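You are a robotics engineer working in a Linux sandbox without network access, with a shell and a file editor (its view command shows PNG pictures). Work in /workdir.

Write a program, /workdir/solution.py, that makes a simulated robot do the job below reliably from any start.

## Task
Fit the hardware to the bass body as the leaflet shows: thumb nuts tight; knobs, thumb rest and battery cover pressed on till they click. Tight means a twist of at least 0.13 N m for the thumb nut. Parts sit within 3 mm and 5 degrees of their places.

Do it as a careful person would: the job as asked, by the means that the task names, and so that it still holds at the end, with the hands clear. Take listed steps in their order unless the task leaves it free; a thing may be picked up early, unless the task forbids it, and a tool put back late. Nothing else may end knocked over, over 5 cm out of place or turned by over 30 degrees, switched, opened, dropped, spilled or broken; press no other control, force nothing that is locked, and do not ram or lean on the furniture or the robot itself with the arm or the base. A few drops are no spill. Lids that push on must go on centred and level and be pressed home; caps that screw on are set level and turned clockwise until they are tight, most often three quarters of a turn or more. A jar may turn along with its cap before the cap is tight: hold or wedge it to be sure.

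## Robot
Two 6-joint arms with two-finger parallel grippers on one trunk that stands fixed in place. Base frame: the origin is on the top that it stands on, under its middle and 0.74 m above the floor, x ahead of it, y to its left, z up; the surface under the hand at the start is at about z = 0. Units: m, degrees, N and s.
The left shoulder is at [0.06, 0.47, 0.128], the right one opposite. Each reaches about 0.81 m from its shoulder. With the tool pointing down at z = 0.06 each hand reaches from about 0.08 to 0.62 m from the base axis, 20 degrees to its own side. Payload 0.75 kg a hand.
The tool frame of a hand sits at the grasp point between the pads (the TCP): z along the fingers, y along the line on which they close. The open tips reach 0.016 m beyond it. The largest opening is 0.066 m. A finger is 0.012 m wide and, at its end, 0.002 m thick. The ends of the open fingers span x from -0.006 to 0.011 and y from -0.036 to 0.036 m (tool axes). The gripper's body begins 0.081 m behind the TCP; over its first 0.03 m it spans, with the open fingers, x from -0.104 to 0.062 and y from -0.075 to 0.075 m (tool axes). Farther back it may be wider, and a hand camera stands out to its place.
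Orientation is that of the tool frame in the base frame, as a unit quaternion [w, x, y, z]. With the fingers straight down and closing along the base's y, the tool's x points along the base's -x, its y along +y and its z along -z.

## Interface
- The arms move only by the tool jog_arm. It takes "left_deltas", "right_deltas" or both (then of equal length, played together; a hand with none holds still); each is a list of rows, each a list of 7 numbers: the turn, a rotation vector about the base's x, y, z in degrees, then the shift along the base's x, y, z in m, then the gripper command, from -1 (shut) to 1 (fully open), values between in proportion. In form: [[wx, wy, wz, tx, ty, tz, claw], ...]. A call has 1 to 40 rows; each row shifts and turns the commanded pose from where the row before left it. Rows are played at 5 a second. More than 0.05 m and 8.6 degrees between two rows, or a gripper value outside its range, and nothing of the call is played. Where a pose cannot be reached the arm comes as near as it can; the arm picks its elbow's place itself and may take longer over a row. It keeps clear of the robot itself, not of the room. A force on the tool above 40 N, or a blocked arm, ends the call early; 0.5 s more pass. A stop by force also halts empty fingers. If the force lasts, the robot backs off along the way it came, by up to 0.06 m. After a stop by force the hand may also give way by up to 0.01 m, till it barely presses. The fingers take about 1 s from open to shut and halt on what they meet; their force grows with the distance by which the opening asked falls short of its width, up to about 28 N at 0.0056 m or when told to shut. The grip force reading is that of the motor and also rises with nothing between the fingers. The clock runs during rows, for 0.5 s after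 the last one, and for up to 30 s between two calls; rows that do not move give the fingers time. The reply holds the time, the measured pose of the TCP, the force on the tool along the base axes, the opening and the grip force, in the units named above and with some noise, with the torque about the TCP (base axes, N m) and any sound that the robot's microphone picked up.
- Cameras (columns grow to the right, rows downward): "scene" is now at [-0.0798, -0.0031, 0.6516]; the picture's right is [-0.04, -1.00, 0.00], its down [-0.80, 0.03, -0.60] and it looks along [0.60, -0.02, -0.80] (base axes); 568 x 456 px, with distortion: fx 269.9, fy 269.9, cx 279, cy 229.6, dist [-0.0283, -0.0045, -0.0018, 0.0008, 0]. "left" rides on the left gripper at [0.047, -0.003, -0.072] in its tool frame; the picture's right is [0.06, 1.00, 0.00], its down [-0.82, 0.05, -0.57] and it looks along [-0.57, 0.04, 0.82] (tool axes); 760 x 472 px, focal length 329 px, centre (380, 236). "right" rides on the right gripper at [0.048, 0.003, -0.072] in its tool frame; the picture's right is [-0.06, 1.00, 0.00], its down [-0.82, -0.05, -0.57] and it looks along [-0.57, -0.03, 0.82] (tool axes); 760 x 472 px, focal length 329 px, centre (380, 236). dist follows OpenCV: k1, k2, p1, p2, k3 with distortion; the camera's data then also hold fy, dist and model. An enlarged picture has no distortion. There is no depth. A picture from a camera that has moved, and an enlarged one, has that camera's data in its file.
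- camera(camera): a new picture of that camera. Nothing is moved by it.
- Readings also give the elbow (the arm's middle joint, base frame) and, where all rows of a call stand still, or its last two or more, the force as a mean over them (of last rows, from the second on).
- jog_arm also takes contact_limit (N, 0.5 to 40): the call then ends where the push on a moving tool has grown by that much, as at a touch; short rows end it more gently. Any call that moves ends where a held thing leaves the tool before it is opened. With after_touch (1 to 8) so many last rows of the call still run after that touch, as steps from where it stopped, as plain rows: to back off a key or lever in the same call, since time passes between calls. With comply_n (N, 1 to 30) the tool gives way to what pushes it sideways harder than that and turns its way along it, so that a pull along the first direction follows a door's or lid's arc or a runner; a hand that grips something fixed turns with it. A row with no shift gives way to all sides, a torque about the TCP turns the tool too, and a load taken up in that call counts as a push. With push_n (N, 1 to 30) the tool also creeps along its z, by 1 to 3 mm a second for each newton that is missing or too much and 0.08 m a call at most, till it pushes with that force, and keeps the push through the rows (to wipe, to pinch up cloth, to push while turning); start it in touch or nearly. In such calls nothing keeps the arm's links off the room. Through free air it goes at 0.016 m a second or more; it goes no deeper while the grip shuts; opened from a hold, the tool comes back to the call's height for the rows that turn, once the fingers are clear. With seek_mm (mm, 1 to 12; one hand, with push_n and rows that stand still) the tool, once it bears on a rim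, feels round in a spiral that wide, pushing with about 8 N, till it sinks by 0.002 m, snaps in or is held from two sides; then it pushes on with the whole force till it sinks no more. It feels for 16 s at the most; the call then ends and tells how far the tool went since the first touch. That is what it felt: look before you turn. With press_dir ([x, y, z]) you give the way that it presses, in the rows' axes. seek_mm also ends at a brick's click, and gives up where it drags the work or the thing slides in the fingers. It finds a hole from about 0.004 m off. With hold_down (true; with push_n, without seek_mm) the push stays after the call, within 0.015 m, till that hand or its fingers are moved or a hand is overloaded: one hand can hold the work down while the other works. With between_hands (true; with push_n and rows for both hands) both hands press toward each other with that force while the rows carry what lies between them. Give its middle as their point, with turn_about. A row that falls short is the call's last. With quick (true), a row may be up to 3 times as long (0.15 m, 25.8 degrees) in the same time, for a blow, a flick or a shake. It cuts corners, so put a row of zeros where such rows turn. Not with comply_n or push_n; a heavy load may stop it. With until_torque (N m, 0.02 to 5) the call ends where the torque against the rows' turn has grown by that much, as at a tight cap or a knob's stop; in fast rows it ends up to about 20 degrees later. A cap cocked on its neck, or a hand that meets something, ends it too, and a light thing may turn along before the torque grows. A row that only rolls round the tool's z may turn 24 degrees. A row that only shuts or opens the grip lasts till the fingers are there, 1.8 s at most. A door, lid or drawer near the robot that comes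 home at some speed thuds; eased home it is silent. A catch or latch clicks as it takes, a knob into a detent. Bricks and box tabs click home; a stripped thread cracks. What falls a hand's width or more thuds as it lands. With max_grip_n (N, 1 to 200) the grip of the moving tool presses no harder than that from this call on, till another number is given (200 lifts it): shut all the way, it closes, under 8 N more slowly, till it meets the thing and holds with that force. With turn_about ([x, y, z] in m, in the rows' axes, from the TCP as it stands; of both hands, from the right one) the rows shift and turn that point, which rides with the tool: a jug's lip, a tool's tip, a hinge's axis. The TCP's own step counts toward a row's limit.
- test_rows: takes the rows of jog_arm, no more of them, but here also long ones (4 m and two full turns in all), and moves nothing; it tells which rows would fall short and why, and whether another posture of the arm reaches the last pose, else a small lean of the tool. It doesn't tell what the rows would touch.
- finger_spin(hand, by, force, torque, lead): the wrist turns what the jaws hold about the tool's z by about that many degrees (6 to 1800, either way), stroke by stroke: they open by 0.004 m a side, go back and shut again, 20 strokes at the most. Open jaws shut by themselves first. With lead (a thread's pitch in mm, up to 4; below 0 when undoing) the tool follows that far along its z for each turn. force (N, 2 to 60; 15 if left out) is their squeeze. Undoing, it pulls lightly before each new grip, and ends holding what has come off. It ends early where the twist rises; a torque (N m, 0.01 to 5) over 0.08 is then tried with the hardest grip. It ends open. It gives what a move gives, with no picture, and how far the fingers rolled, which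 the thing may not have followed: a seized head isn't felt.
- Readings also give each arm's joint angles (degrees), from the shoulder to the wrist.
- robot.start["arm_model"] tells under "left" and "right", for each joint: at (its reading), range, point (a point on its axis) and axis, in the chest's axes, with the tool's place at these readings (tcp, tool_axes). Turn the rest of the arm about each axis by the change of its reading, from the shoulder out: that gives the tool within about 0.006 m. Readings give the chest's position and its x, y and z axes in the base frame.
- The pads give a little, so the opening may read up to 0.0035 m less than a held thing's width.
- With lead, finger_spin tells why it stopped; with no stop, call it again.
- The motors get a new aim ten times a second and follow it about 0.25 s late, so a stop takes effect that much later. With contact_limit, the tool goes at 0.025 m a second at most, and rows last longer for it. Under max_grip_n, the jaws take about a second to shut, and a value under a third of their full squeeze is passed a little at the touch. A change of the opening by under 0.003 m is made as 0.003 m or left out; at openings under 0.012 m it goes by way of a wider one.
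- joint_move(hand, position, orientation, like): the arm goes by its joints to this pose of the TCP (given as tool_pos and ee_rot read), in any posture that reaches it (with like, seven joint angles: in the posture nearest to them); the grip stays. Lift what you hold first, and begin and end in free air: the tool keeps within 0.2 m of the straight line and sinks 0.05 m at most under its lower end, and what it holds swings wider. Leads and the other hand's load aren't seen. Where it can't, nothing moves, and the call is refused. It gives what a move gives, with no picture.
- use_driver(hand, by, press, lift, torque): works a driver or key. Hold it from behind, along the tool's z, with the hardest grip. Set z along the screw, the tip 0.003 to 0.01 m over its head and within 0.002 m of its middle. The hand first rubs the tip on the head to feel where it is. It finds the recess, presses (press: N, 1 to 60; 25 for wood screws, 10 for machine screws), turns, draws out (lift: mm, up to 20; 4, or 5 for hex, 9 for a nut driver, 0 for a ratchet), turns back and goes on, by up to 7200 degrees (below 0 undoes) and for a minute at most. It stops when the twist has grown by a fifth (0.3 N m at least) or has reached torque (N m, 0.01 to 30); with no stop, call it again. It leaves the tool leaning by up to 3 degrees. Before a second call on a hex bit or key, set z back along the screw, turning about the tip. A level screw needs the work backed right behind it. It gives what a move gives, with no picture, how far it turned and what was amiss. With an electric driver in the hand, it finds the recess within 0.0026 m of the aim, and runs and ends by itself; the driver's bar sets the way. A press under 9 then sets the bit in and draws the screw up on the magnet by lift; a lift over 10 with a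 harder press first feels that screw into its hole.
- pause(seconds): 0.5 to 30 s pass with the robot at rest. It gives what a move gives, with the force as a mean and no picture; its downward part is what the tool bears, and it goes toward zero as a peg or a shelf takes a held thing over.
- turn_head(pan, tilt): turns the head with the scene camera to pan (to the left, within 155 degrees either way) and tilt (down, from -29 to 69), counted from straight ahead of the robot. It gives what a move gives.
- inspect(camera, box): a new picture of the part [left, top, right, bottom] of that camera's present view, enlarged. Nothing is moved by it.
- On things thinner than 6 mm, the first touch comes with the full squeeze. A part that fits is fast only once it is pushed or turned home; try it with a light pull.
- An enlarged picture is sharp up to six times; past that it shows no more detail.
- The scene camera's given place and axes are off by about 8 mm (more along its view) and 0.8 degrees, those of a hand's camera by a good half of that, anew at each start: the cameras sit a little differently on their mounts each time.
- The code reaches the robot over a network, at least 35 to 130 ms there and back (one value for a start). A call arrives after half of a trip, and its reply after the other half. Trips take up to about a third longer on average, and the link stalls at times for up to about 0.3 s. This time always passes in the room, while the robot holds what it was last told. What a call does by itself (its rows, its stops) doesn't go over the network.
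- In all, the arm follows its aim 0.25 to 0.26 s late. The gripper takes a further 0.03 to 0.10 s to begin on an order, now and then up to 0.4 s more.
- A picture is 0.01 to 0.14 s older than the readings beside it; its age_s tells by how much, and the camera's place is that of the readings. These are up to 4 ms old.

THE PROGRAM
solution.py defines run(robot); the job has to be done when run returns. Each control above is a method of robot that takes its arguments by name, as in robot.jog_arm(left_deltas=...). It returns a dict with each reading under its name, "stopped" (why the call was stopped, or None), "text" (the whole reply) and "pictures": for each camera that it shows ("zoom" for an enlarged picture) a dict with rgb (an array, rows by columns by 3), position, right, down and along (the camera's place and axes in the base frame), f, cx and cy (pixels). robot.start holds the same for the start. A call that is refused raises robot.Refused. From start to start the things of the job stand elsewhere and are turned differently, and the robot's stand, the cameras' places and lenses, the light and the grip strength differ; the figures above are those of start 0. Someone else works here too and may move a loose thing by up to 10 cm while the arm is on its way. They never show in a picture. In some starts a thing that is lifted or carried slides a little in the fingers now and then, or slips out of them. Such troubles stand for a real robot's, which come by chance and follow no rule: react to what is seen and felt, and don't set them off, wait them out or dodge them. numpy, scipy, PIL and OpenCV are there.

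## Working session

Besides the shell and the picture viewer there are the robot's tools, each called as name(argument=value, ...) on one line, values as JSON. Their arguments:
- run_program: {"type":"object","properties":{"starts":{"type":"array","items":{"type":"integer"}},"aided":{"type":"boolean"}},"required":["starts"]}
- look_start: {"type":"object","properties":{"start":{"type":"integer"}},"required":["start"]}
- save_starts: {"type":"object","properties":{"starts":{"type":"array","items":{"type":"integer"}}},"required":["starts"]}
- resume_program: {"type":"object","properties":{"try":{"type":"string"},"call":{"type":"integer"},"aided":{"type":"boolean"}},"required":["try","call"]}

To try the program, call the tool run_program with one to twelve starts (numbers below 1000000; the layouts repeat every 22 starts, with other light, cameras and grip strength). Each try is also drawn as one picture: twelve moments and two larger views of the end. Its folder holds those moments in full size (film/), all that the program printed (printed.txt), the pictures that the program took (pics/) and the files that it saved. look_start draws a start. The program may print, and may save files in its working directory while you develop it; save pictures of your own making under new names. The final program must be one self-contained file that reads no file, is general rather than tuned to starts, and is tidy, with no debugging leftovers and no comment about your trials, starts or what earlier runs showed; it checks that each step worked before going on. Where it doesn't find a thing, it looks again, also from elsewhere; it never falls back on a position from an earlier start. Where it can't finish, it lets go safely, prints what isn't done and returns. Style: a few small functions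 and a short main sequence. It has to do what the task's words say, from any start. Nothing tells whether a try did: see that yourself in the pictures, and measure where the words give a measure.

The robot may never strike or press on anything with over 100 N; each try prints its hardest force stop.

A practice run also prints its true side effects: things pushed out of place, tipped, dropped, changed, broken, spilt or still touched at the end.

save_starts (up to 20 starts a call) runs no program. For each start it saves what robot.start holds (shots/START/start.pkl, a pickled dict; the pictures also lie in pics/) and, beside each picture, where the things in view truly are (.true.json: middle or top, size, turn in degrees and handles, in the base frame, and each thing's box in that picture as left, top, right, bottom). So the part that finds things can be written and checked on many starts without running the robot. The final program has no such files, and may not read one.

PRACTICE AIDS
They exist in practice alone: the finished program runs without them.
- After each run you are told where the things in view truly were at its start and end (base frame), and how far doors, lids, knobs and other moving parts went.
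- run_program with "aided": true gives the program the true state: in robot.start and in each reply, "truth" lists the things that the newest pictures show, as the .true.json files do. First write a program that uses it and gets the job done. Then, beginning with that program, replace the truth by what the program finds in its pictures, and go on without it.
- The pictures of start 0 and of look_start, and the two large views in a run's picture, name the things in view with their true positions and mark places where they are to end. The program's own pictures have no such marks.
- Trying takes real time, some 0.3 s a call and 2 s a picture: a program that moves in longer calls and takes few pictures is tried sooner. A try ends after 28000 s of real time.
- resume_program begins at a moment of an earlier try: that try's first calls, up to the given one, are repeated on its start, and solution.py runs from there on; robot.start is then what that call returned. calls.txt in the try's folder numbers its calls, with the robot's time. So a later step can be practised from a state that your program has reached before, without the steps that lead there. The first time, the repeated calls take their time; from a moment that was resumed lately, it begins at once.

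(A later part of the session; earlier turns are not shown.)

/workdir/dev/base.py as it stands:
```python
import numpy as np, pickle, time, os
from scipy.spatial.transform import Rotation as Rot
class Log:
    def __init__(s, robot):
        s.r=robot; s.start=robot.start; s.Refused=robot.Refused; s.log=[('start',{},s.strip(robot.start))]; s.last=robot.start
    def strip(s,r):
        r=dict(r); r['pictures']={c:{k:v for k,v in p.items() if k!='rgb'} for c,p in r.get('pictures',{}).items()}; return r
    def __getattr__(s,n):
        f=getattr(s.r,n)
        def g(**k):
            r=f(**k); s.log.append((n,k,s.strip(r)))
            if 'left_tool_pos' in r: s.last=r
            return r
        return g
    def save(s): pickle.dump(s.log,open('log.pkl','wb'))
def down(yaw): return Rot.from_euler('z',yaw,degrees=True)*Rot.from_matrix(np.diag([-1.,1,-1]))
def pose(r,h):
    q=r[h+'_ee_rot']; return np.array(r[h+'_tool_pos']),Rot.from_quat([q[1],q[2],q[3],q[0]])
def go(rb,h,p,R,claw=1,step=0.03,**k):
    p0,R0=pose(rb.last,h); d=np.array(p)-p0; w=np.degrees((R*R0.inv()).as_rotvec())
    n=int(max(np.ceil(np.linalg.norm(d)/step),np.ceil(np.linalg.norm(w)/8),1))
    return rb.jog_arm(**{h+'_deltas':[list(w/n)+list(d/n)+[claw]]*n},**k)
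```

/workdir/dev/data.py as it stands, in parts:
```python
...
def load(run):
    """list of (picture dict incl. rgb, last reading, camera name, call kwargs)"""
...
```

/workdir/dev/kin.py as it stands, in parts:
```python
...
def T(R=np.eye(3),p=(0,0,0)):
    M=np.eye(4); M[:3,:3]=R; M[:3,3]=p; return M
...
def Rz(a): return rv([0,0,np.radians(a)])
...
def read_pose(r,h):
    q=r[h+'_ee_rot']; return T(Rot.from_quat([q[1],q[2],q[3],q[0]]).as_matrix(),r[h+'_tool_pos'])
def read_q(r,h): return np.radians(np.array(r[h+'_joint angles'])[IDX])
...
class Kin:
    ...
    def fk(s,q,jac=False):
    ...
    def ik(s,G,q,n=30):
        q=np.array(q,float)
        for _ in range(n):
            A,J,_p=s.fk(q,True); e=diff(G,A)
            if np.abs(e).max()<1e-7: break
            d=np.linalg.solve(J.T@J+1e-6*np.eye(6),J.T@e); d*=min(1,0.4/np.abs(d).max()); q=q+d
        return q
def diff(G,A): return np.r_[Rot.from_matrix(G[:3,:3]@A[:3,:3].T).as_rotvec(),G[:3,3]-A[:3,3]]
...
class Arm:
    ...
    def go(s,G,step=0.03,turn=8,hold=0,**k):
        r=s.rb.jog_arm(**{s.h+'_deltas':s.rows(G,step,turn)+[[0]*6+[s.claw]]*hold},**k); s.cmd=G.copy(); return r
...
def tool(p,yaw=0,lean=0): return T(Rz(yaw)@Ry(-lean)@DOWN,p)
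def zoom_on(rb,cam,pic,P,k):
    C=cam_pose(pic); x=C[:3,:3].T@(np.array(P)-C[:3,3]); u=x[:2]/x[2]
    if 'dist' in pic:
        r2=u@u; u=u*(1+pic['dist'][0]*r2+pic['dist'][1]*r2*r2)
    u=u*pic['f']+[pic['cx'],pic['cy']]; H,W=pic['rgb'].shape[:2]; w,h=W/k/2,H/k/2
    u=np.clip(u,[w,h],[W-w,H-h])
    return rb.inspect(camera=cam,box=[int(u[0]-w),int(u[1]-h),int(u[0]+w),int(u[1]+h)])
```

View /tmp/a.png

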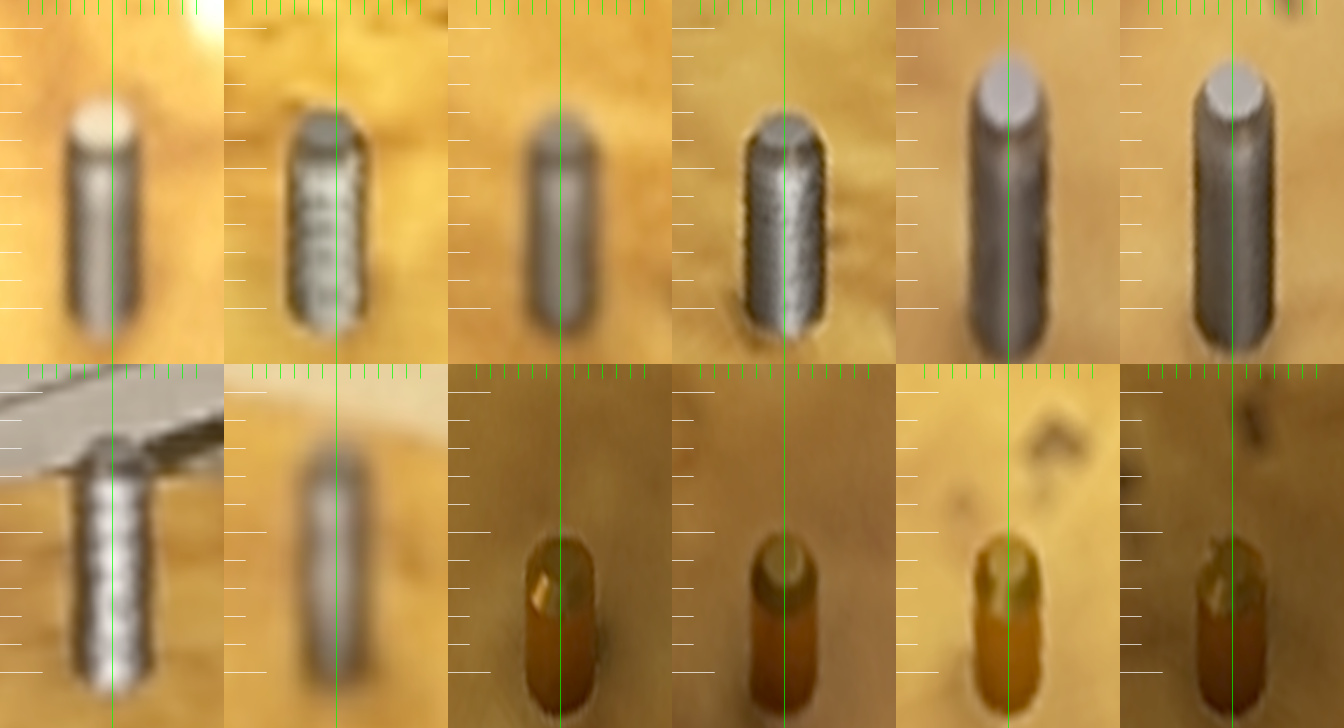

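```bash
cd /workdir
cat > solution.py <<'EOF'
import sys; sys.path.insert(0,'/workdir/dev')
from base import Log
from kin import *
def run(robot):
    rb=Log(robot); out=[]
    try: main(rb,out)
    finally: rb.save(); pickle.dump(out,open('out.pkl','wb'))
import pickle
def main(rb,out):
    a=Arm(rb,'left'); Arm(rb,'right').go(tool([0.3,-0.4,0.22],0)); k=a.k
    rng=np.random.default_rng(0)
    def path(qs,hold=1):
        rows=[]
        for q in qs:
            G=k.fk(q); rows+=a.rows(G); a.cmd=G
        r=rb.jog_arm(left_deltas=rows+[[0]*6+[1]]*hold)
        return k.ik(read_pose(r,'left'),read_q(r,'left')),r
    for rad in (0.53,):
        G=tool([0.06+rad*0.6,0.47-rad*0.8,0.1],-53+40); r=a.go(G); q0=k.ik(G,read_q(r,'left'))
        for name,back,fr in (('fast',1,[1,0]),('lin4',1,[1,.75,.5,.25,0]),('ease',1,[1,.6,.3,.12,.04,0]),('neg',-1,[1,.6,.3,.12,.04,0]),('dither',1,[1,-.8,.6,-.45,.3,-.2,.1,0])):
            D=np.radians([1.0,-1.5,-3.5,3,2,2])*back
            for i in range(10):
                qc=q0+np.radians(rng.normal(0,0.15,6))
                path([qc+D],0); q,r=path([qc+D*f for f in fr[1:]])
                out.append((name,qc,q,r['left_contact_force']))
        q=q0.copy(); path([q0])
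        for j,st in enumerate((0.04,0.08,0.15,0.2,0.1,0.1)):
            for sg,n in ((1,16),(-1,22),(1,6)):
                for i in range(n):
                    q[j]+=np.radians(st*sg); qm,r=path([q],0); out.append((f'j{j}',q.copy(),qm,r['left_contact_force']))
    out.append(k)
EOF
```

```text
(no output)
```

run_program(starts=[0,22])

```text
start 0: the program ran to its end; ended at 362 s after 367 calls; force stops 0; side effects: none; picture: runs/006_start0/film.png
truly, at the start (base frame, m): bass body middle [0.379, 0.005, 0.028], turned -90.0 degrees; pickup middle [0.262, 0.397, 0.014], turned -105.0 degrees; pickup middle [0.397, 0.438, 0.014], turned 21.0 degrees; preamp module middle [0.596, 0.351, 0.009], turned -68.0 degrees; block battery middle [0.57, 0.476, 0.009], turned -88.0 degrees; bridge plate middle [0.384, -0.313, 0.006], turned -78.0 degrees; saddle middle [0.358, -0.389, 0.009], turned -141.0 degrees; saddle middle [0.319, -0.449, 0.009], turned -68.0 degrees; saddle middle [0.493, -0.273, 0.009], turned 152.0 degrees; saddle middle [0.319, -0.553, 0.009], turned 113.0 degrees; control plate middle [0.103, -0.216, 0.016], turned -54.0 degrees; battery cover middle [0.664, 0.175, 0.006], turned 88.0 degrees; thumb rest middle [0.292, 0.265, 0.008], turned -115.0 degrees; dome knob middle [0.159, 0.258, 0.009], turned 24.0 degrees; dome knob middle [0.34, 0.247, 0.009], turned -77.0 degrees; dome knob middle [0.655, 0.408, 0.009], turned 101.0 degrees
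truly, at the end (base frame, m): bass body middle [0.379, 0.005, 0.028], turned -90.0 degrees; pickup middle [0.262, 0.397, 0.014], turned -105.0 degrees; pickup middle [0.397, 0.438, 0.014], turned 21.0 degrees; preamp module middle [0.596, 0.351, 0.009], turned -68.0 degrees; block battery middle [0.57, 0.476, 0.009], turned -88.0 degrees; bridge plate middle [0.384, -0.313, 0.006], turned -78.0 degrees; saddle middle [0.358, -0.389, 0.009], turned -141.0 degrees; saddle middle [0.319, -0.449, 0.009], turned -68.0 degrees; saddle middle [0.493, -0.273, 0.009], turned 152.0 degrees; saddle middle [0.319, -0.553, 0.009], turned 113.0 degrees; control plate middle [0.103, -0.216, 0.016], turned -54.0 degrees; battery cover middle [0.664, 0.175, 0.006], turned 88.0 degrees; thumb rest middle [0.292, 0.265, 0.008], turned -115.0 degrees; dome knob middle [0.159, 0.258, 0.009], turned 24.0 degrees; dome knob middle [0.34, 0.247, 0.009], turned -77.0 degrees; dome knob middle [0.655, 0.408, 0.009], turned 101.0 degrees

start 22: the program ran to its end; ended at 381 s after 367 calls; force stops 0; side effects: none; picture: runs/006_start22/film.png
truly, at the start (base frame, m): bass body middle [0.379, 0.005, 0.028], turned -90.0 degrees; pickup middle [0.262, 0.397, 0.014], turned -105.0 degrees; pickup middle [0.397, 0.438, 0.014], turned 21.0 degrees; preamp module middle [0.596, 0.351, 0.009], turned -68.0 degrees; block battery middle [0.57, 0.476, 0.009], turned -88.0 degrees; bridge plate middle [0.384, -0.313, 0.006], turned -78.0 degrees; saddle middle [0.358, -0.389, 0.009], turned -141.0 degrees; saddle middle [0.319, -0.449, 0.009], turned -68.0 degrees; saddle middle [0.493, -0.273, 0.009], turned 152.0 degrees; saddle middle [0.319, -0.553, 0.009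], turned 113.0 degrees; control plate middle [0.103, -0.216, 0.016], turned -54.0 degrees; battery cover middle [0.664, 0.175, 0.006], turned 88.0 degrees; thumb rest middle [0.292, 0.265, 0.008], turned -115.0 degrees; dome knob middle [0.159, 0.258, 0.009], turned 24.0 degrees; dome knob middle [0.34, 0.247, 0.009], turned -77.0 degrees; dome knob middle [0.655, 0.408, 0.009], turned 101.0 degrees
truly, at the end (base frame, m): bass body middle [0.379, 0.005, 0.028], turned -90.0 degrees; pickup middle [0.262, 0.397, 0.014], turned -105.0 degrees; pickup middle [0.397, 0.438, 0.014], turned 21.0 degrees; preamp module middle [0.596, 0.351, 0.009], turned -68.0 degrees; block battery middle [0.57, 0.476, 0.009], turned -88.0 degrees; bridge plate middle [0.384, -0.313, 0.006], turned -78.0 degrees; saddle middle [0.358, -0.389, 0.009], turned -141.0 degrees; saddle middle [0.319, -0.449, 0.009], turned -68.0 degrees; saddle middle [0.493, -0.273, 0.009], turned 152.0 degrees; saddle middle [0.319, -0.553, 0.009], turned 113.0 degrees; control plate middle [0.103, -0.216, 0.016], turned -54.0 degrees; battery cover middle [0.664, 0.175, 0.006], turned 88.0 degrees; thumb rest middle [0.292, 0.265, 0.008], turned -115.0 degrees; dome knob middle [0.159, 0.258, 0.009], turned 24.0 degrees; dome knob middle [0.34, 0.247, 0.009], turned -77.0 degrees; dome knob middle [0.655, 0.408, 0.009], turned 101.0 degrees
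```

```bash
cd /workdir; python3 - <<'EOF'
import sys; sys.path.insert(0,'/workdir/dev')
from data import *
np.set_printoptions(precision=2,suppress=True,linewidth=220)
for s in (0,22):
    O=pickle.load(open(f'runs/006_start{s}/out.pkl','rb')); k=O.pop()
    for n in ('fast','lin4','ease','neg','dither'):
        e=np.degrees([o[2]-o[1] for o in O if o[0]==n]); d=np.array([diff(k.fk(o[2]),k.fk(o[1]))[3:]*1000 for o in O if o[0]==n])
        print(n,'mean',e.mean(0),'sd',e.std(0),'xyz sd',d.std(0))
    if s==0:
      for j in range(6):
        X=[o for o in O if o[0]==f'j{j}']; q0=X[0][1][j]
        print(j,'cmd',np.degrees(np.array([o[1][j] for o in X])-q0)[[0,15,37,43]],'meas',' '.join(f'{np.degrees(o[2][j]-q0):.2f}' for o in X))
EOF
```

```text
fast mean [ 0.12 -1.02  0.93  0.4  -0.35  0.01] sd [0.06 0.1  0.3  0.07 0.23 0.09] xyz sd [0.36 0.72 1.23]
lin4 mean [ 0.11 -0.77  0.79  0.38 -0.28 -0.01] sd [0.04 0.2  0.22 0.1  0.14 0.12] xyz sd [0.33 0.42 1.63]
ease mean [ 0.14 -0.79  0.99  0.37 -0.56  0.16] sd [0.06 0.11 0.27 0.11 0.26 0.24] xyz sd [0.36 0.31 1.44]
neg mean [-0.11  0.63  1.49  0.07 -0.59 -0.16] sd [0.04 0.16 0.17 0.06 0.18 0.12] xyz sd [0.34 0.34 1.72]
dither mean [-0.07 -0.24  1.15  0.3  -0.5  -0.13] sd [0.07 0.11 0.23 0.07 0.22 0.15] xyz sd [0.66 0.41 1.05]
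0 cmd [ 0.    0.6  -0.28 -0.04] meas -0.13 -0.13 -0.13 0.00 0.00 0.01 0.01 0.09 0.10 0.11 0.19 0.19 0.21 0.32 0.35 0.43 0.48 0.48 0.48 0.49 0.48 0.48 0.48 0.34 0.34 0.33 0.17 0.17 0.15 0.10 0.08 0.07 -0.04 -0.04 -0.04 -0.05 -0.08 -0.09 -0.09 -0.11 -0.11 -0.11 -0.09 -0.09
1 cmd [ 0.    1.2  -0.56 -0.08] meas -0.18 -0.16 -0.16 -0.17 -0.19 -0.19 -0.13 -0.11 -0.09 -0.05 -0.05 0.23 0.24 0.28 0.28 0.26 0.35 0.36 0.36 0.38 0.34 0.34 0.38 0.34 0.34 0.36 0.42 0.40 0.44 0.44 0.34 0.40 0.37 0.36 0.36 0.35 0.32 0.25 0.15 0.14 0.17 0.18 0.19 0.20
2 cmd [ 0.    2.25 -1.05 -0.15] meas 1.08 0.93 0.93 1.19 1.13 1.49 2.22 2.25 2.31 2.22 2.37 2.76 2.71 2.76 3.19 3.42 3.37 3.34 2.72 2.55 2.57 2.41 2.41 2.47 2.41 1.95 1.97 1.93 1.99 1.23 1.21 0.94 0.51 0.57 0.40 0.32 -0.38 -0.44 -0.53 -0.16 -0.11 -0.05 0.46 0.50
3 cmd [ 0.   3.  -1.4 -0.2] meas 0.14 0.14 0.55 0.63 0.95 0.95 1.36 1.36 1.85 1.85 2.02 2.26 2.26 2.59 2.59 3.08 3.08 2.99 2.91 2.42 2.50 2.10 2.02 2.02 1.53 1.53 1.04 1.04 0.71 0.55 0.55 0.14 0.14 -0.35 -0.35 -0.43 -0.84 -0.84 -0.84 -0.84 -0.84 -0.43 -0.43 -0.43
4 cmd [ 0.   1.5 -0.7 -0.1] meas -0.51 -0.48 -0.48 -0.51 -0.39 0.02 0.05 0.05 0.01 0.13 0.11 0.01 0.42 0.42 0.42 0.44 0.56 0.58 0.68 0.74 0.80 0.82 0.74 0.74 0.26 0.24 0.24 0.26 0.17 0.06 0.04 0.08 -0.11 -0.10 -0.57 -0.61 -0.59 -0.69 -0.65 -0.65 -0.66 -0.71 -1.01 -0.86
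5 cmd [ 0.   1.5 -0.7 -0.1] meas 0.16 0.17 0.17 0.17 0.17 0.61 0.62 0.62 0.63 0.52 0.82 0.82 0.82 0.97 0.96 1.28 1.28 1.27 1.26 1.25 1.26 0.94 0.94 0.94 0.94 0.59 0.60 0.63 0.63 0.39 0.39 0.40 0.40 0.20 0.20 0.21 -0.64 -0.64 -0.57 -0.56 -0.57 -0.39 -0.39 -0.40
fast mean [ 0.13 -0.82  0.82  0.23 -0.5   0.05] sd [0.1  0.08 0.18 0.13 0.15 0.22] xyz sd [0.51 0.34 1.25]
lin4 mean [ 0.1  -0.69  0.73  0.26 -0.49 -0.13] sd [0.06 0.21 0.33 0.08 0.22 0.13] xyz sd [0.44 0.56 1.32]
ease mean [ 0.11 -0.57  0.73  0.24 -0.59 -0.04] sd [0.07 0.1  0.21 0.09 0.2  0.1 ] xyz sd [0.43 0.35 1.43]
neg mean [-0.19  0.8   1.27 -0.01 -0.67 -0.35] sd [0.06 0.17 0.31 0.13 0.24 0.16] xyz sd [0.41 0.53 1.09]
dither mean [-0.08 -0.02  0.97  0.24 -0.55 -0.25] sd [0.05 0.15 0.26 0.07 0.18 0.14] xyz sd [0.55 0.49 1.91]
```

```bash
cd /workdir
cat > solution.py <<'EOF'
import sys; sys.path.insert(0,'/workdir/dev')
from base import Log
from kin import *
def run(robot):
    rb=Log(robot)
    try: main(rb)
    finally: rb.save()
def main(rb):
    A={h:Arm(rb,h) for h in ('left','right')}
    body=[t for t in rb.start['truth'] if t['name']=='bass body'][0]
    park={'left':tool([0.30,0.47,0.28],0),'right':tool([0.30,-0.47,0.28],0)}
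    for h in A: A[h].go(park[h])
    rb.turn_head(pan=0,tilt=58)
    pic=rb.camera(camera='scene')['pictures']['scene']
    for top in (70,205):
        for left in (0,126,252,378): rb.inspect(camera='scene',box=[left,top,left+190,top+152])
    for dx in (-0.1,0.1):
        for dy in (-0.1,0.1): zoom_on(rb,'scene',pic,np.array(body['centre'])+[dx,dy,0.012],5*270/pic['f'])
    for h in A: rb.camera(camera=h)
EOF
```

```text
(no output)
```

run_program(starts=[22,23,24,25,26,27,28,29,30,31,32,33], aided=true)

```text
start 22: the program ran to its end; ended at 10 s after 18 calls; force stops 0; side effects: none; picture: runs/007_start22/film.png
truly, at the start (base frame, m): bass body middle [0.379, 0.005, 0.028], turned -90.0 degrees; pickup middle [0.262, 0.397, 0.014], turned -105.0 degrees; pickup middle [0.397, 0.438, 0.014], turned 21.0 degrees; preamp module middle [0.596, 0.351, 0.009], turned -68.0 degrees; block battery middle [0.57, 0.476, 0.009], turned -88.0 degrees; bridge plate middle [0.384, -0.313, 0.006], turned -78.0 degrees; saddle middle [0.358, -0.389, 0.009], turned -141.0 degrees; saddle middle [0.319, -0.449, 0.009], turned -68.0 degrees; saddle middle [0.493, -0.273, 0.009], turned 152.0 degrees; saddle middle [0.319, -0.553, 0.009], turned 113.0 degrees; control plate middle [0.103, -0.216, 0.016], turned -54.0 degrees; battery cover middle [0.664, 0.175, 0.006], turned 88.0 degrees; thumb rest middle [0.292, 0.265, 0.008], turned -115.0 degrees; dome knob middle [0.159, 0.258, 0.009], turned 24.0 degrees; dome knob middle [0.34, 0.247, 0.009], turned -77.0 degrees; dome knob middle [0.655, 0.408, 0.009], turned 101.0 degrees
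truly, at the end (base frame, m): bass body middle [0.379, 0.005, 0.028], turned -90.0 degrees; pickup middle [0.262, 0.397, 0.014], turned -105.0 degrees; pickup middle [0.397, 0.438, 0.014], turned 21.0 degrees; preamp module middle [0.596, 0.351, 0.009], turned -68.0 degrees; block battery middle [0.57, 0.476, 0.009], turned -88.0 degrees; bridge plate middle [0.384, -0.313, 0.006], turned -78.0 degrees; saddle middle [0.358, -0.389, 0.009], turned -141.0 degrees; saddle middle [0.319, -0.449, 0.009], turned -68.0 degrees; saddle middle [0.493, -0.273, 0.009], turned 152.0 degrees; saddle middle [0.319, -0.553, 0.009], turned 113.0 degrees; control plate middle [0.103, -0.216, 0.016], turned -54.0 degrees; battery cover middle [0.664, 0.175, 0.006], turned 88.0 degrees; thumb rest middle [0.292, 0.265, 0.008], turned -115.0 degrees; dome knob middle [0.159, 0.258, 0.009], turned 24.0 degrees; dome knob middle [0.34, 0.247, 0.009], turned -77.0 degrees; dome knob middle [0.655, 0.408, 0.009], turned 101.0 degrees

start 23: the program ran to its end; ended at 8 s after 18 calls; force stops 0; side effects: none; picture: runs/007_start23/film.png
truly, at the start (base frame, m): bass body middle [0.366, 0.002, 0.028], turned -89.0 degrees; pickup middle [0.625, 0.341, 0.014], turned 6.0 degrees; pickup middle [0.364, 0.336, 0.014], turned -56.0 degrees; preamp module middle [0.58, 0.24, 0.009], turned -145.0 degrees; block battery middle [0.505, 0.456, 0.009], turned 172.0 degrees; bridge plate middle [0.604, -0.361, 0.006], turned 147.0 degrees; saddle middle [0.365, -0.413, 0.009], turned 41.0 degrees; saddle middle [0.309, -0.305, 0.009], turned 69.0 degrees; saddle middle [0.188, -0.193, 0.009], turned -34.0 degrees; saddle middle [0.452, -0.402, 0.009], turned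 17.0 degrees; control plate middle [0.118, -0.276, 0.016], turned 102.0 degrees; battery cover middle [0.525, 0.321, 0.006], turned -95.0 degrees; thumb rest middle [0.11, 0.159, 0.008], turned -83.0 degrees; dome knob middle [0.326, 0.264, 0.009], turned 96.0 degrees; dome knob middle [0.176, 0.188, 0.009], turned 100.0 degrees; dome knob middle [0.347, 0.441, 0.009], turned -2.0 degrees
truly, at the end (base frame, m): bass body middle [0.366, 0.002, 0.028], turned -89.0 degrees; pickup middle [0.625, 0.341, 0.014], turned 6.0 degrees; pickup middle [0.364, 0.336, 0.014], turned -56.0 degrees; preamp module middle [0.58, 0.24, 0.009], turned -145.0 degrees; block battery middle [0.505, 0.456, 0.009], turned 172.0 degrees; bridge plate middle [0.604, -0.361, 0.006], turned 147.0 degrees; saddle middle [0.365, -0.413, 0.009], turned 41.0 degrees; saddle middle [0.309, -0.305, 0.009], turned 69.0 degrees; saddle middle [0.188, -0.193, 0.009], turned -34.0 degrees; saddle middle [0.452, -0.402, 0.009], turned 17.0 degrees; control plate middle [0.118, -0.276, 0.016], turned 102.0 degrees; battery cover middle [0.525, 0.321, 0.006], turned -95.0 degrees; thumb rest middle [0.11, 0.159, 0.008], turned -83.0 degrees; dome knob middle [0.326, 0.264, 0.009], turned 96.0 degrees; dome knob middle [0.176, 0.188, 0.009], turned 100.0 degrees; dome knob middle [0.347, 0.441, 0.009], turned -2.0 degrees

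start 24: the program ran to its end; ended at 8 s after 18 calls; force stops 0; side effects: none; picture: runs/007_start24/film.png
truly, at the start (base frame, m): bass body middle [0.376, 0.029, 0.028], turned -90.0 degrees; pickup middle [0.195, 0.386, 0.014], turned 178.0 degrees; pickup middle [0.31, 0.308, 0.014], turned -78.0 degrees; preamp module middle [0.458, 0.28, 0.009], turned 36.0 degrees; block battery middle [0.611, 0.506, 0.009], turned -157.0 degrees; bridge plate middle [0.436, -0.221, 0.006], turned -89.0 degrees; saddle middle [0.56, -0.386, 0.009], turned 39.0 degrees; saddle middle [0.252, -0.371, 0.009], turned -148.0 degrees; saddle middle [0.198, -0.231, 0.009], turned -126.0 degrees; saddle middle [0.25, -0.482, 0.009], turned 161.0 degrees; control plate middle [0.317, -0.33, 0.016], turned -88.0 degrees; battery cover middle [0.312, 0.518, 0.006], turned -149.0 degrees; thumb rest middle [0.096, 0.22, 0.008], turned -85.0 degrees; dome knob middle [0.578, 0.376, 0.009], turned -140.0 degrees; dome knob middle [0.425, 0.37, 0.009], turned 90.0 degrees; dome knob middle [0.478, 0.482, 0.009], turned 98.0 degrees
truly, at the end (base frame, m): bass body middle [0.376, 0.029, 0.028], turned -90.0 degrees; pickup middle [0.195, 0.386, 0.014], turned 178.0 degrees; pickup middle [0.31, 0.308, 0.014], turned -78.0 degrees; preamp module middle [0.458, 0.28, 0.009], turned 36.0 degrees; block battery middle [0.611, 0.506, 0.009], turned -157.0 degrees; bridge plate middle [0.436, -0.221, 0.006], turned -89.0 degrees; saddle middle [0.56, -0.386, 0.009], turned 39.0 degrees; saddle middle [0.252, -0.371, 0.009], turned -148.0 degrees; saddle middle [0.198, -0.231, 0.009], turned -126.0 degrees; saddle middle [0.25, -0.482, 0.009], turned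 161.0 degrees; control plate middle [0.317, -0.33, 0.016], turned -88.0 degrees; battery cover middle [0.312, 0.518, 0.006], turned -149.0 degrees; thumb rest middle [0.096, 0.22, 0.008], turned -85.0 degrees; dome knob middle [0.578, 0.376, 0.009], turned -140.0 degrees; dome knob middle [0.425, 0.37, 0.009], turned 90.0 degrees; dome knob middle [0.478, 0.482, 0.009], turned 98.0 degrees

start 25: the program ran to its end; ended at 8 s after 18 calls; force stops 0; side effects: none; picture: runs/007_start25/film.png
truly, at the start (base frame, m): bass body middle [0.358, 0.004, 0.028], turned -89.0 degrees; pickup middle [0.406, 0.31, 0.014], turned -18.0 degrees; pickup middle [0.213, 0.35, 0.014], turned -7.0 degrees; preamp module middle [0.512, 0.273, 0.009], turned -79.0 degrees; block battery middle [0.284, 0.275, 0.009], turned 43.0 degrees; bridge plate middle [0.213, -0.447, 0.006], turned 124.0 degrees; saddle middle [0.381, -0.528, 0.009], turned -157.0 degrees; saddle middle [0.471, -0.376, 0.009], turned 9.0 degrees; saddle middle [0.446, -0.242, 0.009], turned -120.0 degrees; saddle middle [0.475, -0.324, 0.009], turned -150.0 degrees; control plate middle [0.081, -0.177, 0.016], turned 32.0 degrees; battery cover middle [0.361, 0.464, 0.006], turned -153.0 degrees; thumb rest middle [0.107, -0.022, 0.008], turned -44.0 degrees; dome knob middle [0.332, 0.361, 0.009], turned 134.0 degrees; dome knob middle [0.283, 0.339, 0.009], turned 124.0 degrees; dome knob middle [0.605, 0.224, 0.009], turned -112.0 degrees
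truly, at the end (base frame, m): bass body middle [0.358, 0.004, 0.028], turned -89.0 degrees; pickup middle [0.406, 0.31, 0.014], turned -18.0 degrees; pickup middle [0.213, 0.35, 0.014], turned -7.0 degrees; preamp module middle [0.512, 0.273, 0.009], turned -79.0 degrees; block battery middle [0.284, 0.275, 0.009], turned 43.0 degrees; bridge plate middle [0.213, -0.447, 0.006], turned 124.0 degrees; saddle middle [0.381, -0.528, 0.009], turned -157.0 degrees; saddle middle [0.471, -0.376, 0.009], turned 9.0 degrees; saddle middle [0.446, -0.242, 0.009], turned -120.0 degrees; saddle middle [0.475, -0.324, 0.009], turned -150.0 degrees; control plate middle [0.081, -0.177, 0.016], turned 32.0 degrees; battery cover middle [0.361, 0.464, 0.006], turned -153.0 degrees; thumb rest middle [0.107, -0.022, 0.008], turned -44.0 degrees; dome knob middle [0.332, 0.361, 0.009], turned 134.0 degrees; dome knob middle [0.283, 0.339, 0.009], turned 124.0 degrees; dome knob middle [0.605, 0.224, 0.009], turned -112.0 degrees

start 26: the program ran to its end; ended at 8 s after 18 calls; force stops 0; side effects: none; picture: runs/007_start26/film.png
truly, at the start (base frame, m): bass body middle [0.298, -0.005, 0.028], turned -3.0 degrees; pickup middle [0.541, 0.418, 0.014], turned 111.0 degrees; pickup middle [0.308, 0.289, 0.014], turned -135.0 degrees; preamp module middle [0.349, 0.202, 0.009], turned -163.0 degrees; block battery middle [0.282, 0.438, 0.009], turned -114.0 degrees; bridge plate middle [0.457, -0.282, 0.006], turned 92.0 degrees; saddle middle [0.353, -0.48, 0.009], turned 75.0 degrees; saddle middle [0.151, -0.222, 0.009], turned -117.0 degrees; saddle middle [0.206, -0.242, 0.009], turned -85.0 degrees; saddle middle [0.535, -0.353, 0.009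], turned 13.0 degrees; control plate middle [0.227, -0.413, 0.016], turned -109.0 degrees; battery cover middle [0.607, 0.256, 0.006], turned -82.0 degrees; thumb rest middle [0.151, 0.249, 0.008], turned -159.0 degrees; dome knob middle [0.414, 0.358, 0.009], turned -59.0 degrees; dome knob middle [0.552, 0.321, 0.009], turned -28.0 degrees; dome knob middle [0.4, 0.45, 0.009], turned -120.0 degrees
truly, at the end (base frame, m): bass body middle [0.298, -0.005, 0.028], turned -3.0 degrees; pickup middle [0.541, 0.418, 0.014], turned 111.0 degrees; pickup middle [0.308, 0.289, 0.014], turned -135.0 degrees; preamp module middle [0.349, 0.202, 0.009], turned -163.0 degrees; block battery middle [0.282, 0.438, 0.009], turned -114.0 degrees; bridge plate middle [0.457, -0.282, 0.006], turned 92.0 degrees; saddle middle [0.353, -0.48, 0.009], turned 75.0 degrees; saddle middle [0.151, -0.222, 0.009], turned -117.0 degrees; saddle middle [0.206, -0.242, 0.009], turned -85.0 degrees; saddle middle [0.535, -0.353, 0.009], turned 13.0 degrees; control plate middle [0.227, -0.413, 0.016], turned -109.0 degrees; battery cover middle [0.607, 0.256, 0.006], turned -82.0 degrees; thumb rest middle [0.151, 0.249, 0.008], turned -159.0 degrees; dome knob middle [0.414, 0.358, 0.009], turned -59.0 degrees; dome knob middle [0.552, 0.321, 0.009], turned -28.0 degrees; dome knob middle [0.4, 0.45, 0.009], turned -120.0 degrees

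start 27: the program ran to its end; ended at 10 s after 18 calls; force stops 0; side effects: none; picture: runs/007_start27/film.png
truly, at the start (base frame, m): bass body middle [0.367, -0.018, 0.028], turned -87.0 degrees; pickup middle [0.278, 0.248, 0.014], turned -113.0 degrees; pickup middle [0.293, 0.352, 0.014], turned -114.0 degrees; preamp module middle [0.393, 0.45, 0.009], turned 139.0 degrees; block battery middle [0.275, 0.471, 0.009], turned -85.0 degrees; bridge plate middle [0.518, -0.444, 0.006], turned 127.0 degrees; saddle middle [0.156, -0.119, 0.009], turned 79.0 degrees; saddle middle [0.402, -0.499, 0.009], turned -166.0 degrees; saddle middle [0.671, -0.334, 0.009], turned 45.0 degrees; saddle middle [0.325, -0.408, 0.009], turned 43.0 degrees; control plate middle [0.255, -0.527, 0.016], turned -114.0 degrees; battery cover middle [0.495, 0.359, 0.006], turned 148.0 degrees; thumb rest middle [0.425, 0.266, 0.008], turned 6.0 degrees; dome knob middle [0.079, 0.151, 0.009], turned 62.0 degrees; dome knob middle [0.543, 0.241, 0.009], turned -141.0 degrees; dome knob middle [0.374, 0.225, 0.009], turned -97.0 degrees
truly, at the end (base frame, m): bass body middle [0.367, -0.018, 0.028], turned -87.0 degrees; pickup middle [0.278, 0.248, 0.014], turned -113.0 degrees; pickup middle [0.293, 0.352, 0.014], turned -114.0 degrees; preamp module middle [0.393, 0.45, 0.009], turned 139.0 degrees; block battery middle [0.275, 0.471, 0.009], turned -85.0 degrees; bridge plate middle [0.518, -0.444, 0.006], turned 127.0 degrees; saddle middle [0.156, -0.119, 0.009], turned 79.0 degrees; saddle middle [0.402, -0.499, 0.009], turned -166.0 degrees; saddle middle [0.671, -0.334, 0.009], turned 45.0 degrees; saddle middle [0.325, -0.408, 0.009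], turned 43.0 degrees; control plate middle [0.255, -0.527, 0.016], turned -114.0 degrees; battery cover middle [0.495, 0.359, 0.006], turned 148.0 degrees; thumb rest middle [0.425, 0.266, 0.008], turned 6.0 degrees; dome knob middle [0.079, 0.151, 0.009], turned 62.0 degrees; dome knob middle [0.543, 0.241, 0.009], turned -141.0 degrees; dome knob middle [0.374, 0.225, 0.009], turned -97.0 degrees

start 28: the program ran to its end; ended at 9 s after 18 calls; force stops 0; side effects: none; picture: runs/007_start28/film.png
truly, at the start (base frame, m): bass body middle [0.277, 0.001, 0.028], turned -88.0 degrees; pickup middle [0.431, 0.407, 0.014], turned 9.0 degrees; pickup middle [0.33, 0.469, 0.014], turned -111.0 degrees; preamp module middle [0.481, 0.213, 0.009], turned 53.0 degrees; block battery middle [0.236, 0.37, 0.009], turned 180.0 degrees; bridge plate middle [0.229, -0.282, 0.006], turned 73.0 degrees; saddle middle [0.567, -0.333, 0.009], turned -169.0 degrees; saddle middle [0.111, -0.316, 0.009], turned 3.0 degrees; saddle middle [0.588, -0.413, 0.009], turned -94.0 degrees; saddle middle [0.467, -0.443, 0.009], turned 129.0 degrees; control plate middle [0.199, -0.435, 0.016], turned 108.0 degrees; battery cover middle [0.562, 0.284, 0.006], turned 172.0 degrees; thumb rest middle [0.161, 0.245, 0.008], turned 174.0 degrees; dome knob middle [0.447, 0.315, 0.009], turned 134.0 degrees; dome knob middle [0.606, 0.234, 0.009], turned 111.0 degrees; dome knob middle [0.155, 0.316, 0.009], turned -54.0 degrees
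truly, at the end (base frame, m): bass body middle [0.277, 0.001, 0.028], turned -88.0 degrees; pickup middle [0.431, 0.407, 0.014], turned 9.0 degrees; pickup middle [0.33, 0.469, 0.014], turned -111.0 degrees; preamp module middle [0.481, 0.213, 0.009], turned 53.0 degrees; block battery middle [0.236, 0.37, 0.009], turned 180.0 degrees; bridge plate middle [0.229, -0.282, 0.006], turned 73.0 degrees; saddle middle [0.567, -0.333, 0.009], turned -169.0 degrees; saddle middle [0.111, -0.316, 0.009], turned 3.0 degrees; saddle middle [0.588, -0.413, 0.009], turned -94.0 degrees; saddle middle [0.467, -0.443, 0.009], turned 129.0 degrees; control plate middle [0.199, -0.435, 0.016], turned 108.0 degrees; battery cover middle [0.562, 0.284, 0.006], turned 172.0 degrees; thumb rest middle [0.161, 0.245, 0.008], turned 174.0 degrees; dome knob middle [0.447, 0.315, 0.009], turned 134.0 degrees; dome knob middle [0.606, 0.234, 0.009], turned 111.0 degrees; dome knob middle [0.155, 0.316, 0.009], turned -54.0 degrees

start 29: the program ran to its end; ended at 8 s after 18 calls; force stops 0; side effects: none; picture: runs/007_start29/film.png
truly, at the start (base frame, m): bass body middle [0.307, 0.054, 0.028], turned -176.0 degrees; pickup middle [0.161, 0.311, 0.014], turned -48.0 degrees; pickup middle [0.236, 0.453, 0.014], turned 66.0 degrees; preamp module middle [0.482, 0.339, 0.009], turned 153.0 degrees; block battery middle [0.351, 0.24, 0.009], turned 6.0 degrees; bridge plate middle [0.431, -0.193, 0.006], turned 106.0 degrees; saddle middle [0.607, -0.335, 0.009], turned -145.0 degrees; saddle middle [0.409, -0.341, 0.009], turned 101.0 degrees; saddle middle [0.275, -0.321, 0.009], turned 119.0 degrees; saddle middle [0.368, -0.472, 0.009], turned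 -131.0 degrees; control plate middle [0.101, -0.208, 0.016], turned 31.0 degrees; battery cover middle [0.536, 0.472, 0.006], turned -90.0 degrees; thumb rest middle [0.621, 0.396, 0.008], turned -152.0 degrees; dome knob middle [0.583, 0.329, 0.009], turned -153.0 degrees; dome knob middle [0.612, 0.191, 0.009], turned 47.0 degrees; dome knob middle [0.36, 0.347, 0.009], turned 82.0 degrees
truly, at the end (base frame, m): bass body middle [0.307, 0.054, 0.028], turned -176.0 degrees; pickup middle [0.161, 0.311, 0.014], turned -48.0 degrees; pickup middle [0.236, 0.453, 0.014], turned 66.0 degrees; preamp module middle [0.482, 0.339, 0.009], turned 153.0 degrees; block battery middle [0.351, 0.24, 0.009], turned 6.0 degrees; bridge plate middle [0.431, -0.193, 0.006], turned 106.0 degrees; saddle middle [0.607, -0.335, 0.009], turned -145.0 degrees; saddle middle [0.409, -0.341, 0.009], turned 101.0 degrees; saddle middle [0.275, -0.321, 0.009], turned 119.0 degrees; saddle middle [0.368, -0.472, 0.009], turned -131.0 degrees; control plate middle [0.101, -0.208, 0.016], turned 31.0 degrees; battery cover middle [0.536, 0.472, 0.006], turned -90.0 degrees; thumb rest middle [0.621, 0.396, 0.008], turned -152.0 degrees; dome knob middle [0.583, 0.329, 0.009], turned -153.0 degrees; dome knob middle [0.612, 0.191, 0.009], turned 47.0 degrees; dome knob middle [0.36, 0.347, 0.009], turned 82.0 degrees

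start 30: the program ran to its end; ended at 8 s after 18 calls; force stops 0; side effects: none; picture: runs/007_start30/film.png
truly, at the start (base frame, m): bass body middle [0.277, -0.025, 0.028], turned -3.0 degrees; pickup middle [0.25, 0.465, 0.014], turned 106.0 degrees; pickup middle [0.255, 0.282, 0.014], turned -59.0 degrees; preamp module middle [0.526, 0.199, 0.009], turned -170.0 degrees; block battery middle [0.428, 0.358, 0.009], turned -29.0 degrees; bridge plate middle [0.4, -0.318, 0.006], turned -83.0 degrees; saddle middle [0.428, -0.411, 0.009], turned 87.0 degrees; saddle middle [0.5, -0.48, 0.009], turned 41.0 degrees; saddle middle [0.439, -0.502, 0.009], turned -53.0 degrees; saddle middle [0.572, -0.366, 0.009], turned 102.0 degrees; control plate middle [0.226, -0.384, 0.016], turned 149.0 degrees; battery cover middle [0.457, 0.285, 0.006], turned 69.0 degrees; thumb rest middle [0.374, 0.234, 0.008], turned 30.0 degrees; dome knob middle [0.647, 0.412, 0.009], turned 61.0 degrees; dome knob middle [0.551, 0.282, 0.009], turned 28.0 degrees; dome knob middle [0.395, 0.448, 0.009], turned 140.0 degrees
truly, at the end (base frame, m): bass body middle [0.277, -0.025, 0.028], turned -3.0 degrees; pickup middle [0.25, 0.465, 0.014], turned 106.0 degrees; pickup middle [0.255, 0.282, 0.014], turned -59.0 degrees; preamp module middle [0.526, 0.199, 0.009], turned -170.0 degrees; block battery middle [0.428, 0.358, 0.009], turned -29.0 degrees; bridge plate middle [0.4, -0.318, 0.006], turned -83.0 degrees; saddle middle [0.428, -0.411, 0.009], turned 87.0 degrees; saddle middle [0.5, -0.48, 0.009], turned 41.0 degrees; saddle middle [0.439, -0.502, 0.009], turned -53.0 degrees; saddle middle [0.572, -0.366, 0.009], turned 102.0 degrees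; control plate middle [0.226, -0.384, 0.016], turned 149.0 degrees; battery cover middle [0.457, 0.285, 0.006], turned 69.0 degrees; thumb rest middle [0.374, 0.234, 0.008], turned 30.0 degrees; dome knob middle [0.647, 0.412, 0.009], turned 61.0 degrees; dome knob middle [0.551, 0.282, 0.009], turned 28.0 degrees; dome knob middle [0.395, 0.448, 0.009], turned 140.0 degrees

start 31: the program ran to its end; ended at 8 s after 18 calls; force stops 0; side effects: none; picture: runs/007_start31/film.png
truly, at the start (base frame, m): bass body middle [0.325, 0.047, 0.028], turned -89.0 degrees; pickup middle [0.343, 0.385, 0.014], turned -8.0 degrees; pickup middle [0.066, 0.27, 0.014], turned -56.0 degrees; preamp module middle [0.58, 0.269, 0.009], turned 172.0 degrees; block battery middle [0.474, 0.331, 0.009], turned 18.0 degrees; bridge plate middle [0.346, -0.236, 0.006], turned -91.0 degrees; saddle middle [0.077, -0.15, 0.009], turned -2.0 degrees; saddle middle [0.213, -0.255, 0.009], turned -21.0 degrees; saddle middle [0.264, -0.348, 0.009], turned -3.0 degrees; saddle middle [0.505, -0.248, 0.009], turned 146.0 degrees; control plate middle [0.098, -0.317, 0.016], turned -146.0 degrees; battery cover middle [0.48, 0.4, 0.006], turned -19.0 degrees; thumb rest middle [0.332, 0.491, 0.008], turned -30.0 degrees; dome knob middle [0.247, 0.387, 0.009], turned -24.0 degrees; dome knob middle [0.405, 0.528, 0.009], turned -110.0 degrees; dome knob middle [0.235, 0.517, 0.009], turned 164.0 degrees
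truly, at the end (base frame, m): bass body middle [0.325, 0.047, 0.028], turned -89.0 degrees; pickup middle [0.343, 0.385, 0.014], turned -8.0 degrees; pickup middle [0.066, 0.27, 0.014], turned -56.0 degrees; preamp module middle [0.58, 0.269, 0.009], turned 172.0 degrees; block battery middle [0.474, 0.331, 0.009], turned 18.0 degrees; bridge plate middle [0.346, -0.236, 0.006], turned -91.0 degrees; saddle middle [0.077, -0.15, 0.009], turned -2.0 degrees; saddle middle [0.213, -0.255, 0.009], turned -21.0 degrees; saddle middle [0.264, -0.348, 0.009], turned -3.0 degrees; saddle middle [0.505, -0.248, 0.009], turned 146.0 degrees; control plate middle [0.098, -0.317, 0.016], turned -146.0 degrees; battery cover middle [0.48, 0.4, 0.006], turned -19.0 degrees; thumb rest middle [0.332, 0.491, 0.008], turned -30.0 degrees; dome knob middle [0.247, 0.387, 0.009], turned -24.0 degrees; dome knob middle [0.405, 0.528, 0.009], turned -110.0 degrees; dome knob middle [0.235, 0.517, 0.009], turned 164.0 degrees

start 32: the program ran to its end; ended at 8 s after 18 calls; force stops 0; side effects: none; picture: runs/007_start32/film.png
truly, at the start (base frame, m): bass body middle [0.356, 0.032, 0.028], turned -88.0 degrees; pickup middle [0.36, 0.333, 0.014], turned -172.0 degrees; pickup middle [0.141, 0.288, 0.014], turned 77.0 degrees; preamp module middle [0.439, 0.537, 0.009], turned 89.0 degrees; block battery middle [0.312, 0.448, 0.009], turned -20.0 degrees; bridge plate middle [0.114, -0.181, 0.006], turned 136.0 degrees; saddle middle [0.449, -0.358, 0.009], turned 172.0 degrees; saddle middle [0.424, -0.489, 0.009], turned 168.0 degrees; saddle middle [0.228, -0.215, 0.009], turned 167.0 degrees; saddle middle [0.313, -0.328, 0.009], turned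 72.0 degrees; control plate middle [0.24, -0.431, 0.016], turned 99.0 degrees; battery cover middle [0.665, 0.314, 0.006], turned -62.0 degrees; thumb rest middle [0.498, 0.351, 0.008], turned -158.0 degrees; dome knob middle [0.503, 0.439, 0.009], turned -41.0 degrees; dome knob middle [0.24, 0.321, 0.009], turned -159.0 degrees; dome knob middle [0.526, 0.272, 0.009], turned 49.0 degrees
truly, at the end (base frame, m): bass body middle [0.356, 0.032, 0.028], turned -88.0 degrees; pickup middle [0.36, 0.333, 0.014], turned -172.0 degrees; pickup middle [0.141, 0.288, 0.014], turned 77.0 degrees; preamp module middle [0.439, 0.537, 0.009], turned 89.0 degrees; block battery middle [0.312, 0.448, 0.009], turned -20.0 degrees; bridge plate middle [0.114, -0.181, 0.006], turned 136.0 degrees; saddle middle [0.449, -0.358, 0.009], turned 172.0 degrees; saddle middle [0.424, -0.489, 0.009], turned 168.0 degrees; saddle middle [0.228, -0.215, 0.009], turned 167.0 degrees; saddle middle [0.313, -0.328, 0.009], turned 72.0 degrees; control plate middle [0.24, -0.431, 0.016], turned 99.0 degrees; battery cover middle [0.665, 0.314, 0.006], turned -62.0 degrees; thumb rest middle [0.498, 0.351, 0.008], turned -158.0 degrees; dome knob middle [0.503, 0.439, 0.009], turned -41.0 degrees; dome knob middle [0.24, 0.321, 0.009], turned -159.0 degrees; dome knob middle [0.526, 0.272, 0.009], turned 49.0 degrees

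start 33: the program ran to its end; ended at 8 s after 18 calls; force stops 0; side effects: none; picture: runs/007_start33/film.png
truly, at the start (base frame, m): bass body middle [0.287, 0.023, 0.028], turned 0.0 degrees; pickup middle [0.373, 0.241, 0.014], turned 149.0 degrees; pickup middle [0.382, 0.399, 0.014], turned 173.0 degrees; preamp module middle [0.216, 0.293, 0.009], turned -35.0 degrees; block battery middle [0.556, 0.237, 0.009], turned -17.0 degrees; bridge plate middle [0.419, -0.186, 0.006], turned -80.0 degrees; saddle middle [0.38, -0.468, 0.009], turned 60.0 degrees; saddle middle [0.146, -0.349, 0.009], turned -73.0 degrees; saddle middle [0.528, -0.514, 0.009], turned -101.0 degrees; saddle middle [0.394, -0.307, 0.009], turned -143.0 degrees; control plate middle [0.144, -0.23, 0.016], turned -173.0 degrees; battery cover middle [0.573, 0.336, 0.006], turned 50.0 degrees; thumb rest middle [0.481, 0.317, 0.008], turned 89.0 degrees; dome knob middle [0.467, 0.245, 0.009], turned 168.0 degrees; dome knob middle [0.538, 0.423, 0.009], turned -122.0 degrees; dome knob middle [0.671, 0.238, 0.009], turned 133.0 degrees
truly, at the end (base frame, m): bass body middle [0.287, 0.023, 0.028], turned 0.0 degrees; pickup middle [0.373, 0.241, 0.014], turned 149.0 degrees; pickup middle [0.382, 0.399, 0.014], turned 173.0 degrees; preamp module middle [0.216, 0.293, 0.009], turned -35.0 degrees; block battery middle [0.556, 0.237, 0.009], turned -17.0 degrees; bridge plate middle [0.419, -0.186, 0.006], turned -80.0 degrees; saddle middle [0.38, -0.468, 0.009], turned 60.0 degrees; saddle middle [0.146, -0.349, 0.009], turned -73.0 degrees; saddle middle [0.528, -0.514, 0.009], turned -101.0 degrees; saddle middle [0.394, -0.307, 0.009], turned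 -143.0 degrees; control plate middle [0.144, -0.23, 0.016], turned -173.0 degrees; battery cover middle [0.573, 0.336, 0.006], turned 50.0 degrees; thumb rest middle [0.481, 0.317, 0.008], turned 89.0 degrees; dome knob middle [0.467, 0.245, 0.009], turned 168.0 degrees; dome knob middle [0.538, 0.423, 0.009], turned -122.0 degrees; dome knob middle [0.671, 0.238, 0.009], turned 133.0 degrees
```

```bash
cd /workdir; ls runs
```

```text
002_start0
003_start0
004_start0
004_start15
004_start4
004_start7
005_start0
006_start0
006_start22
007_start22
007_start23
007_start24
007_start25
007_start26
007_start27
007_start28
007_start29
007_start30
007_start31
007_start32
007_start33
```

```bash
cd /workdir
cat > solution.py <<'EOF'
import sys; sys.path.insert(0,'/workdir/dev')
from base import Log
from kin import *
def run(robot):
    rb=Log(robot)
    try: main(rb)
    finally: rb.save()
def main(rb):
    A={h:Arm(rb,h) for h in ('left','right')}
    A['left'].go(tool([0.30,0.47,0.28],0))
    a=A['right']; h='right'
    t=[t for t in rb.start['truth'] if t['name']=='control plate'][0]; c=np.array(t['centre'])
    for yaw,lean,back in ((t['yaw']+90,0,0.08),(t['yaw']+180,0,0.1),(t['yaw']+90,25,0.05),(t['yaw']+135,10,0.07)):
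        G=tool(c,yaw,lean)@T(p=[0.0,0,-back]); a.go(G,hold=2); pic=rb.camera(camera=h)['pictures'][h]
        if lean==25: zoom_on(rb,h,pic,c,2)
    c=np.array([0.455,-0.295,0.008])
    for yaw,lean,back in ((20,0,0.06),(20,25,0.05)):
        G=tool(c,yaw,lean)@T(p=[0.0,0,-back]); U=G.copy(); U[2,3]=0.12; a.go(U); a.go(G,hold=2); pic=rb.camera(camera=h)['pictures'][h]; zoom_on(rb,h,pic,c,3)
    a.go(tool([0.3,-0.4,0.2],0))
    a=A['left']; h='left'
    a.go(tool([0.17,0.1,0.12],-100,0)); a.go(tool([0.17,0.1,0.07],-160,0))
    for claw in (1,0.3,-0.4,-0.9):
        a.claw=claw; a.go(a.cmd,hold=6); rb.camera(camera=h)
    a.claw=0.3; a.go(tool([0.2,0.1,0.12],-45,0),hold=6)
    pic=rb.camera(camera='scene')['pictures']['scene']; zoom_on(rb,'scene',pic,[0.2,0.1,0.2],2.5)
    a.go(tool([0.2,0.1,0.12],-90,0),hold=2); zoom_on(rb,'scene',pic,[0.2,0.1,0.2],2.5)
    a.go(tool([0.2,0.1,0.12],0,0),hold=2); zoom_on(rb,'scene',pic,[0.2,0.1,0.2],2.5)
EOF
python3 - <<'EOF'
import sys; sys.path.insert(0,'/workdir/dev')
from data import *
L,V=load('/workdir/runs/007_start24')
for t in L[-1][2]['truth']+L[-2][2]['truth']:
    if 'nut' in t['name']: print(t)
EOF
```

```text
(no output)
```

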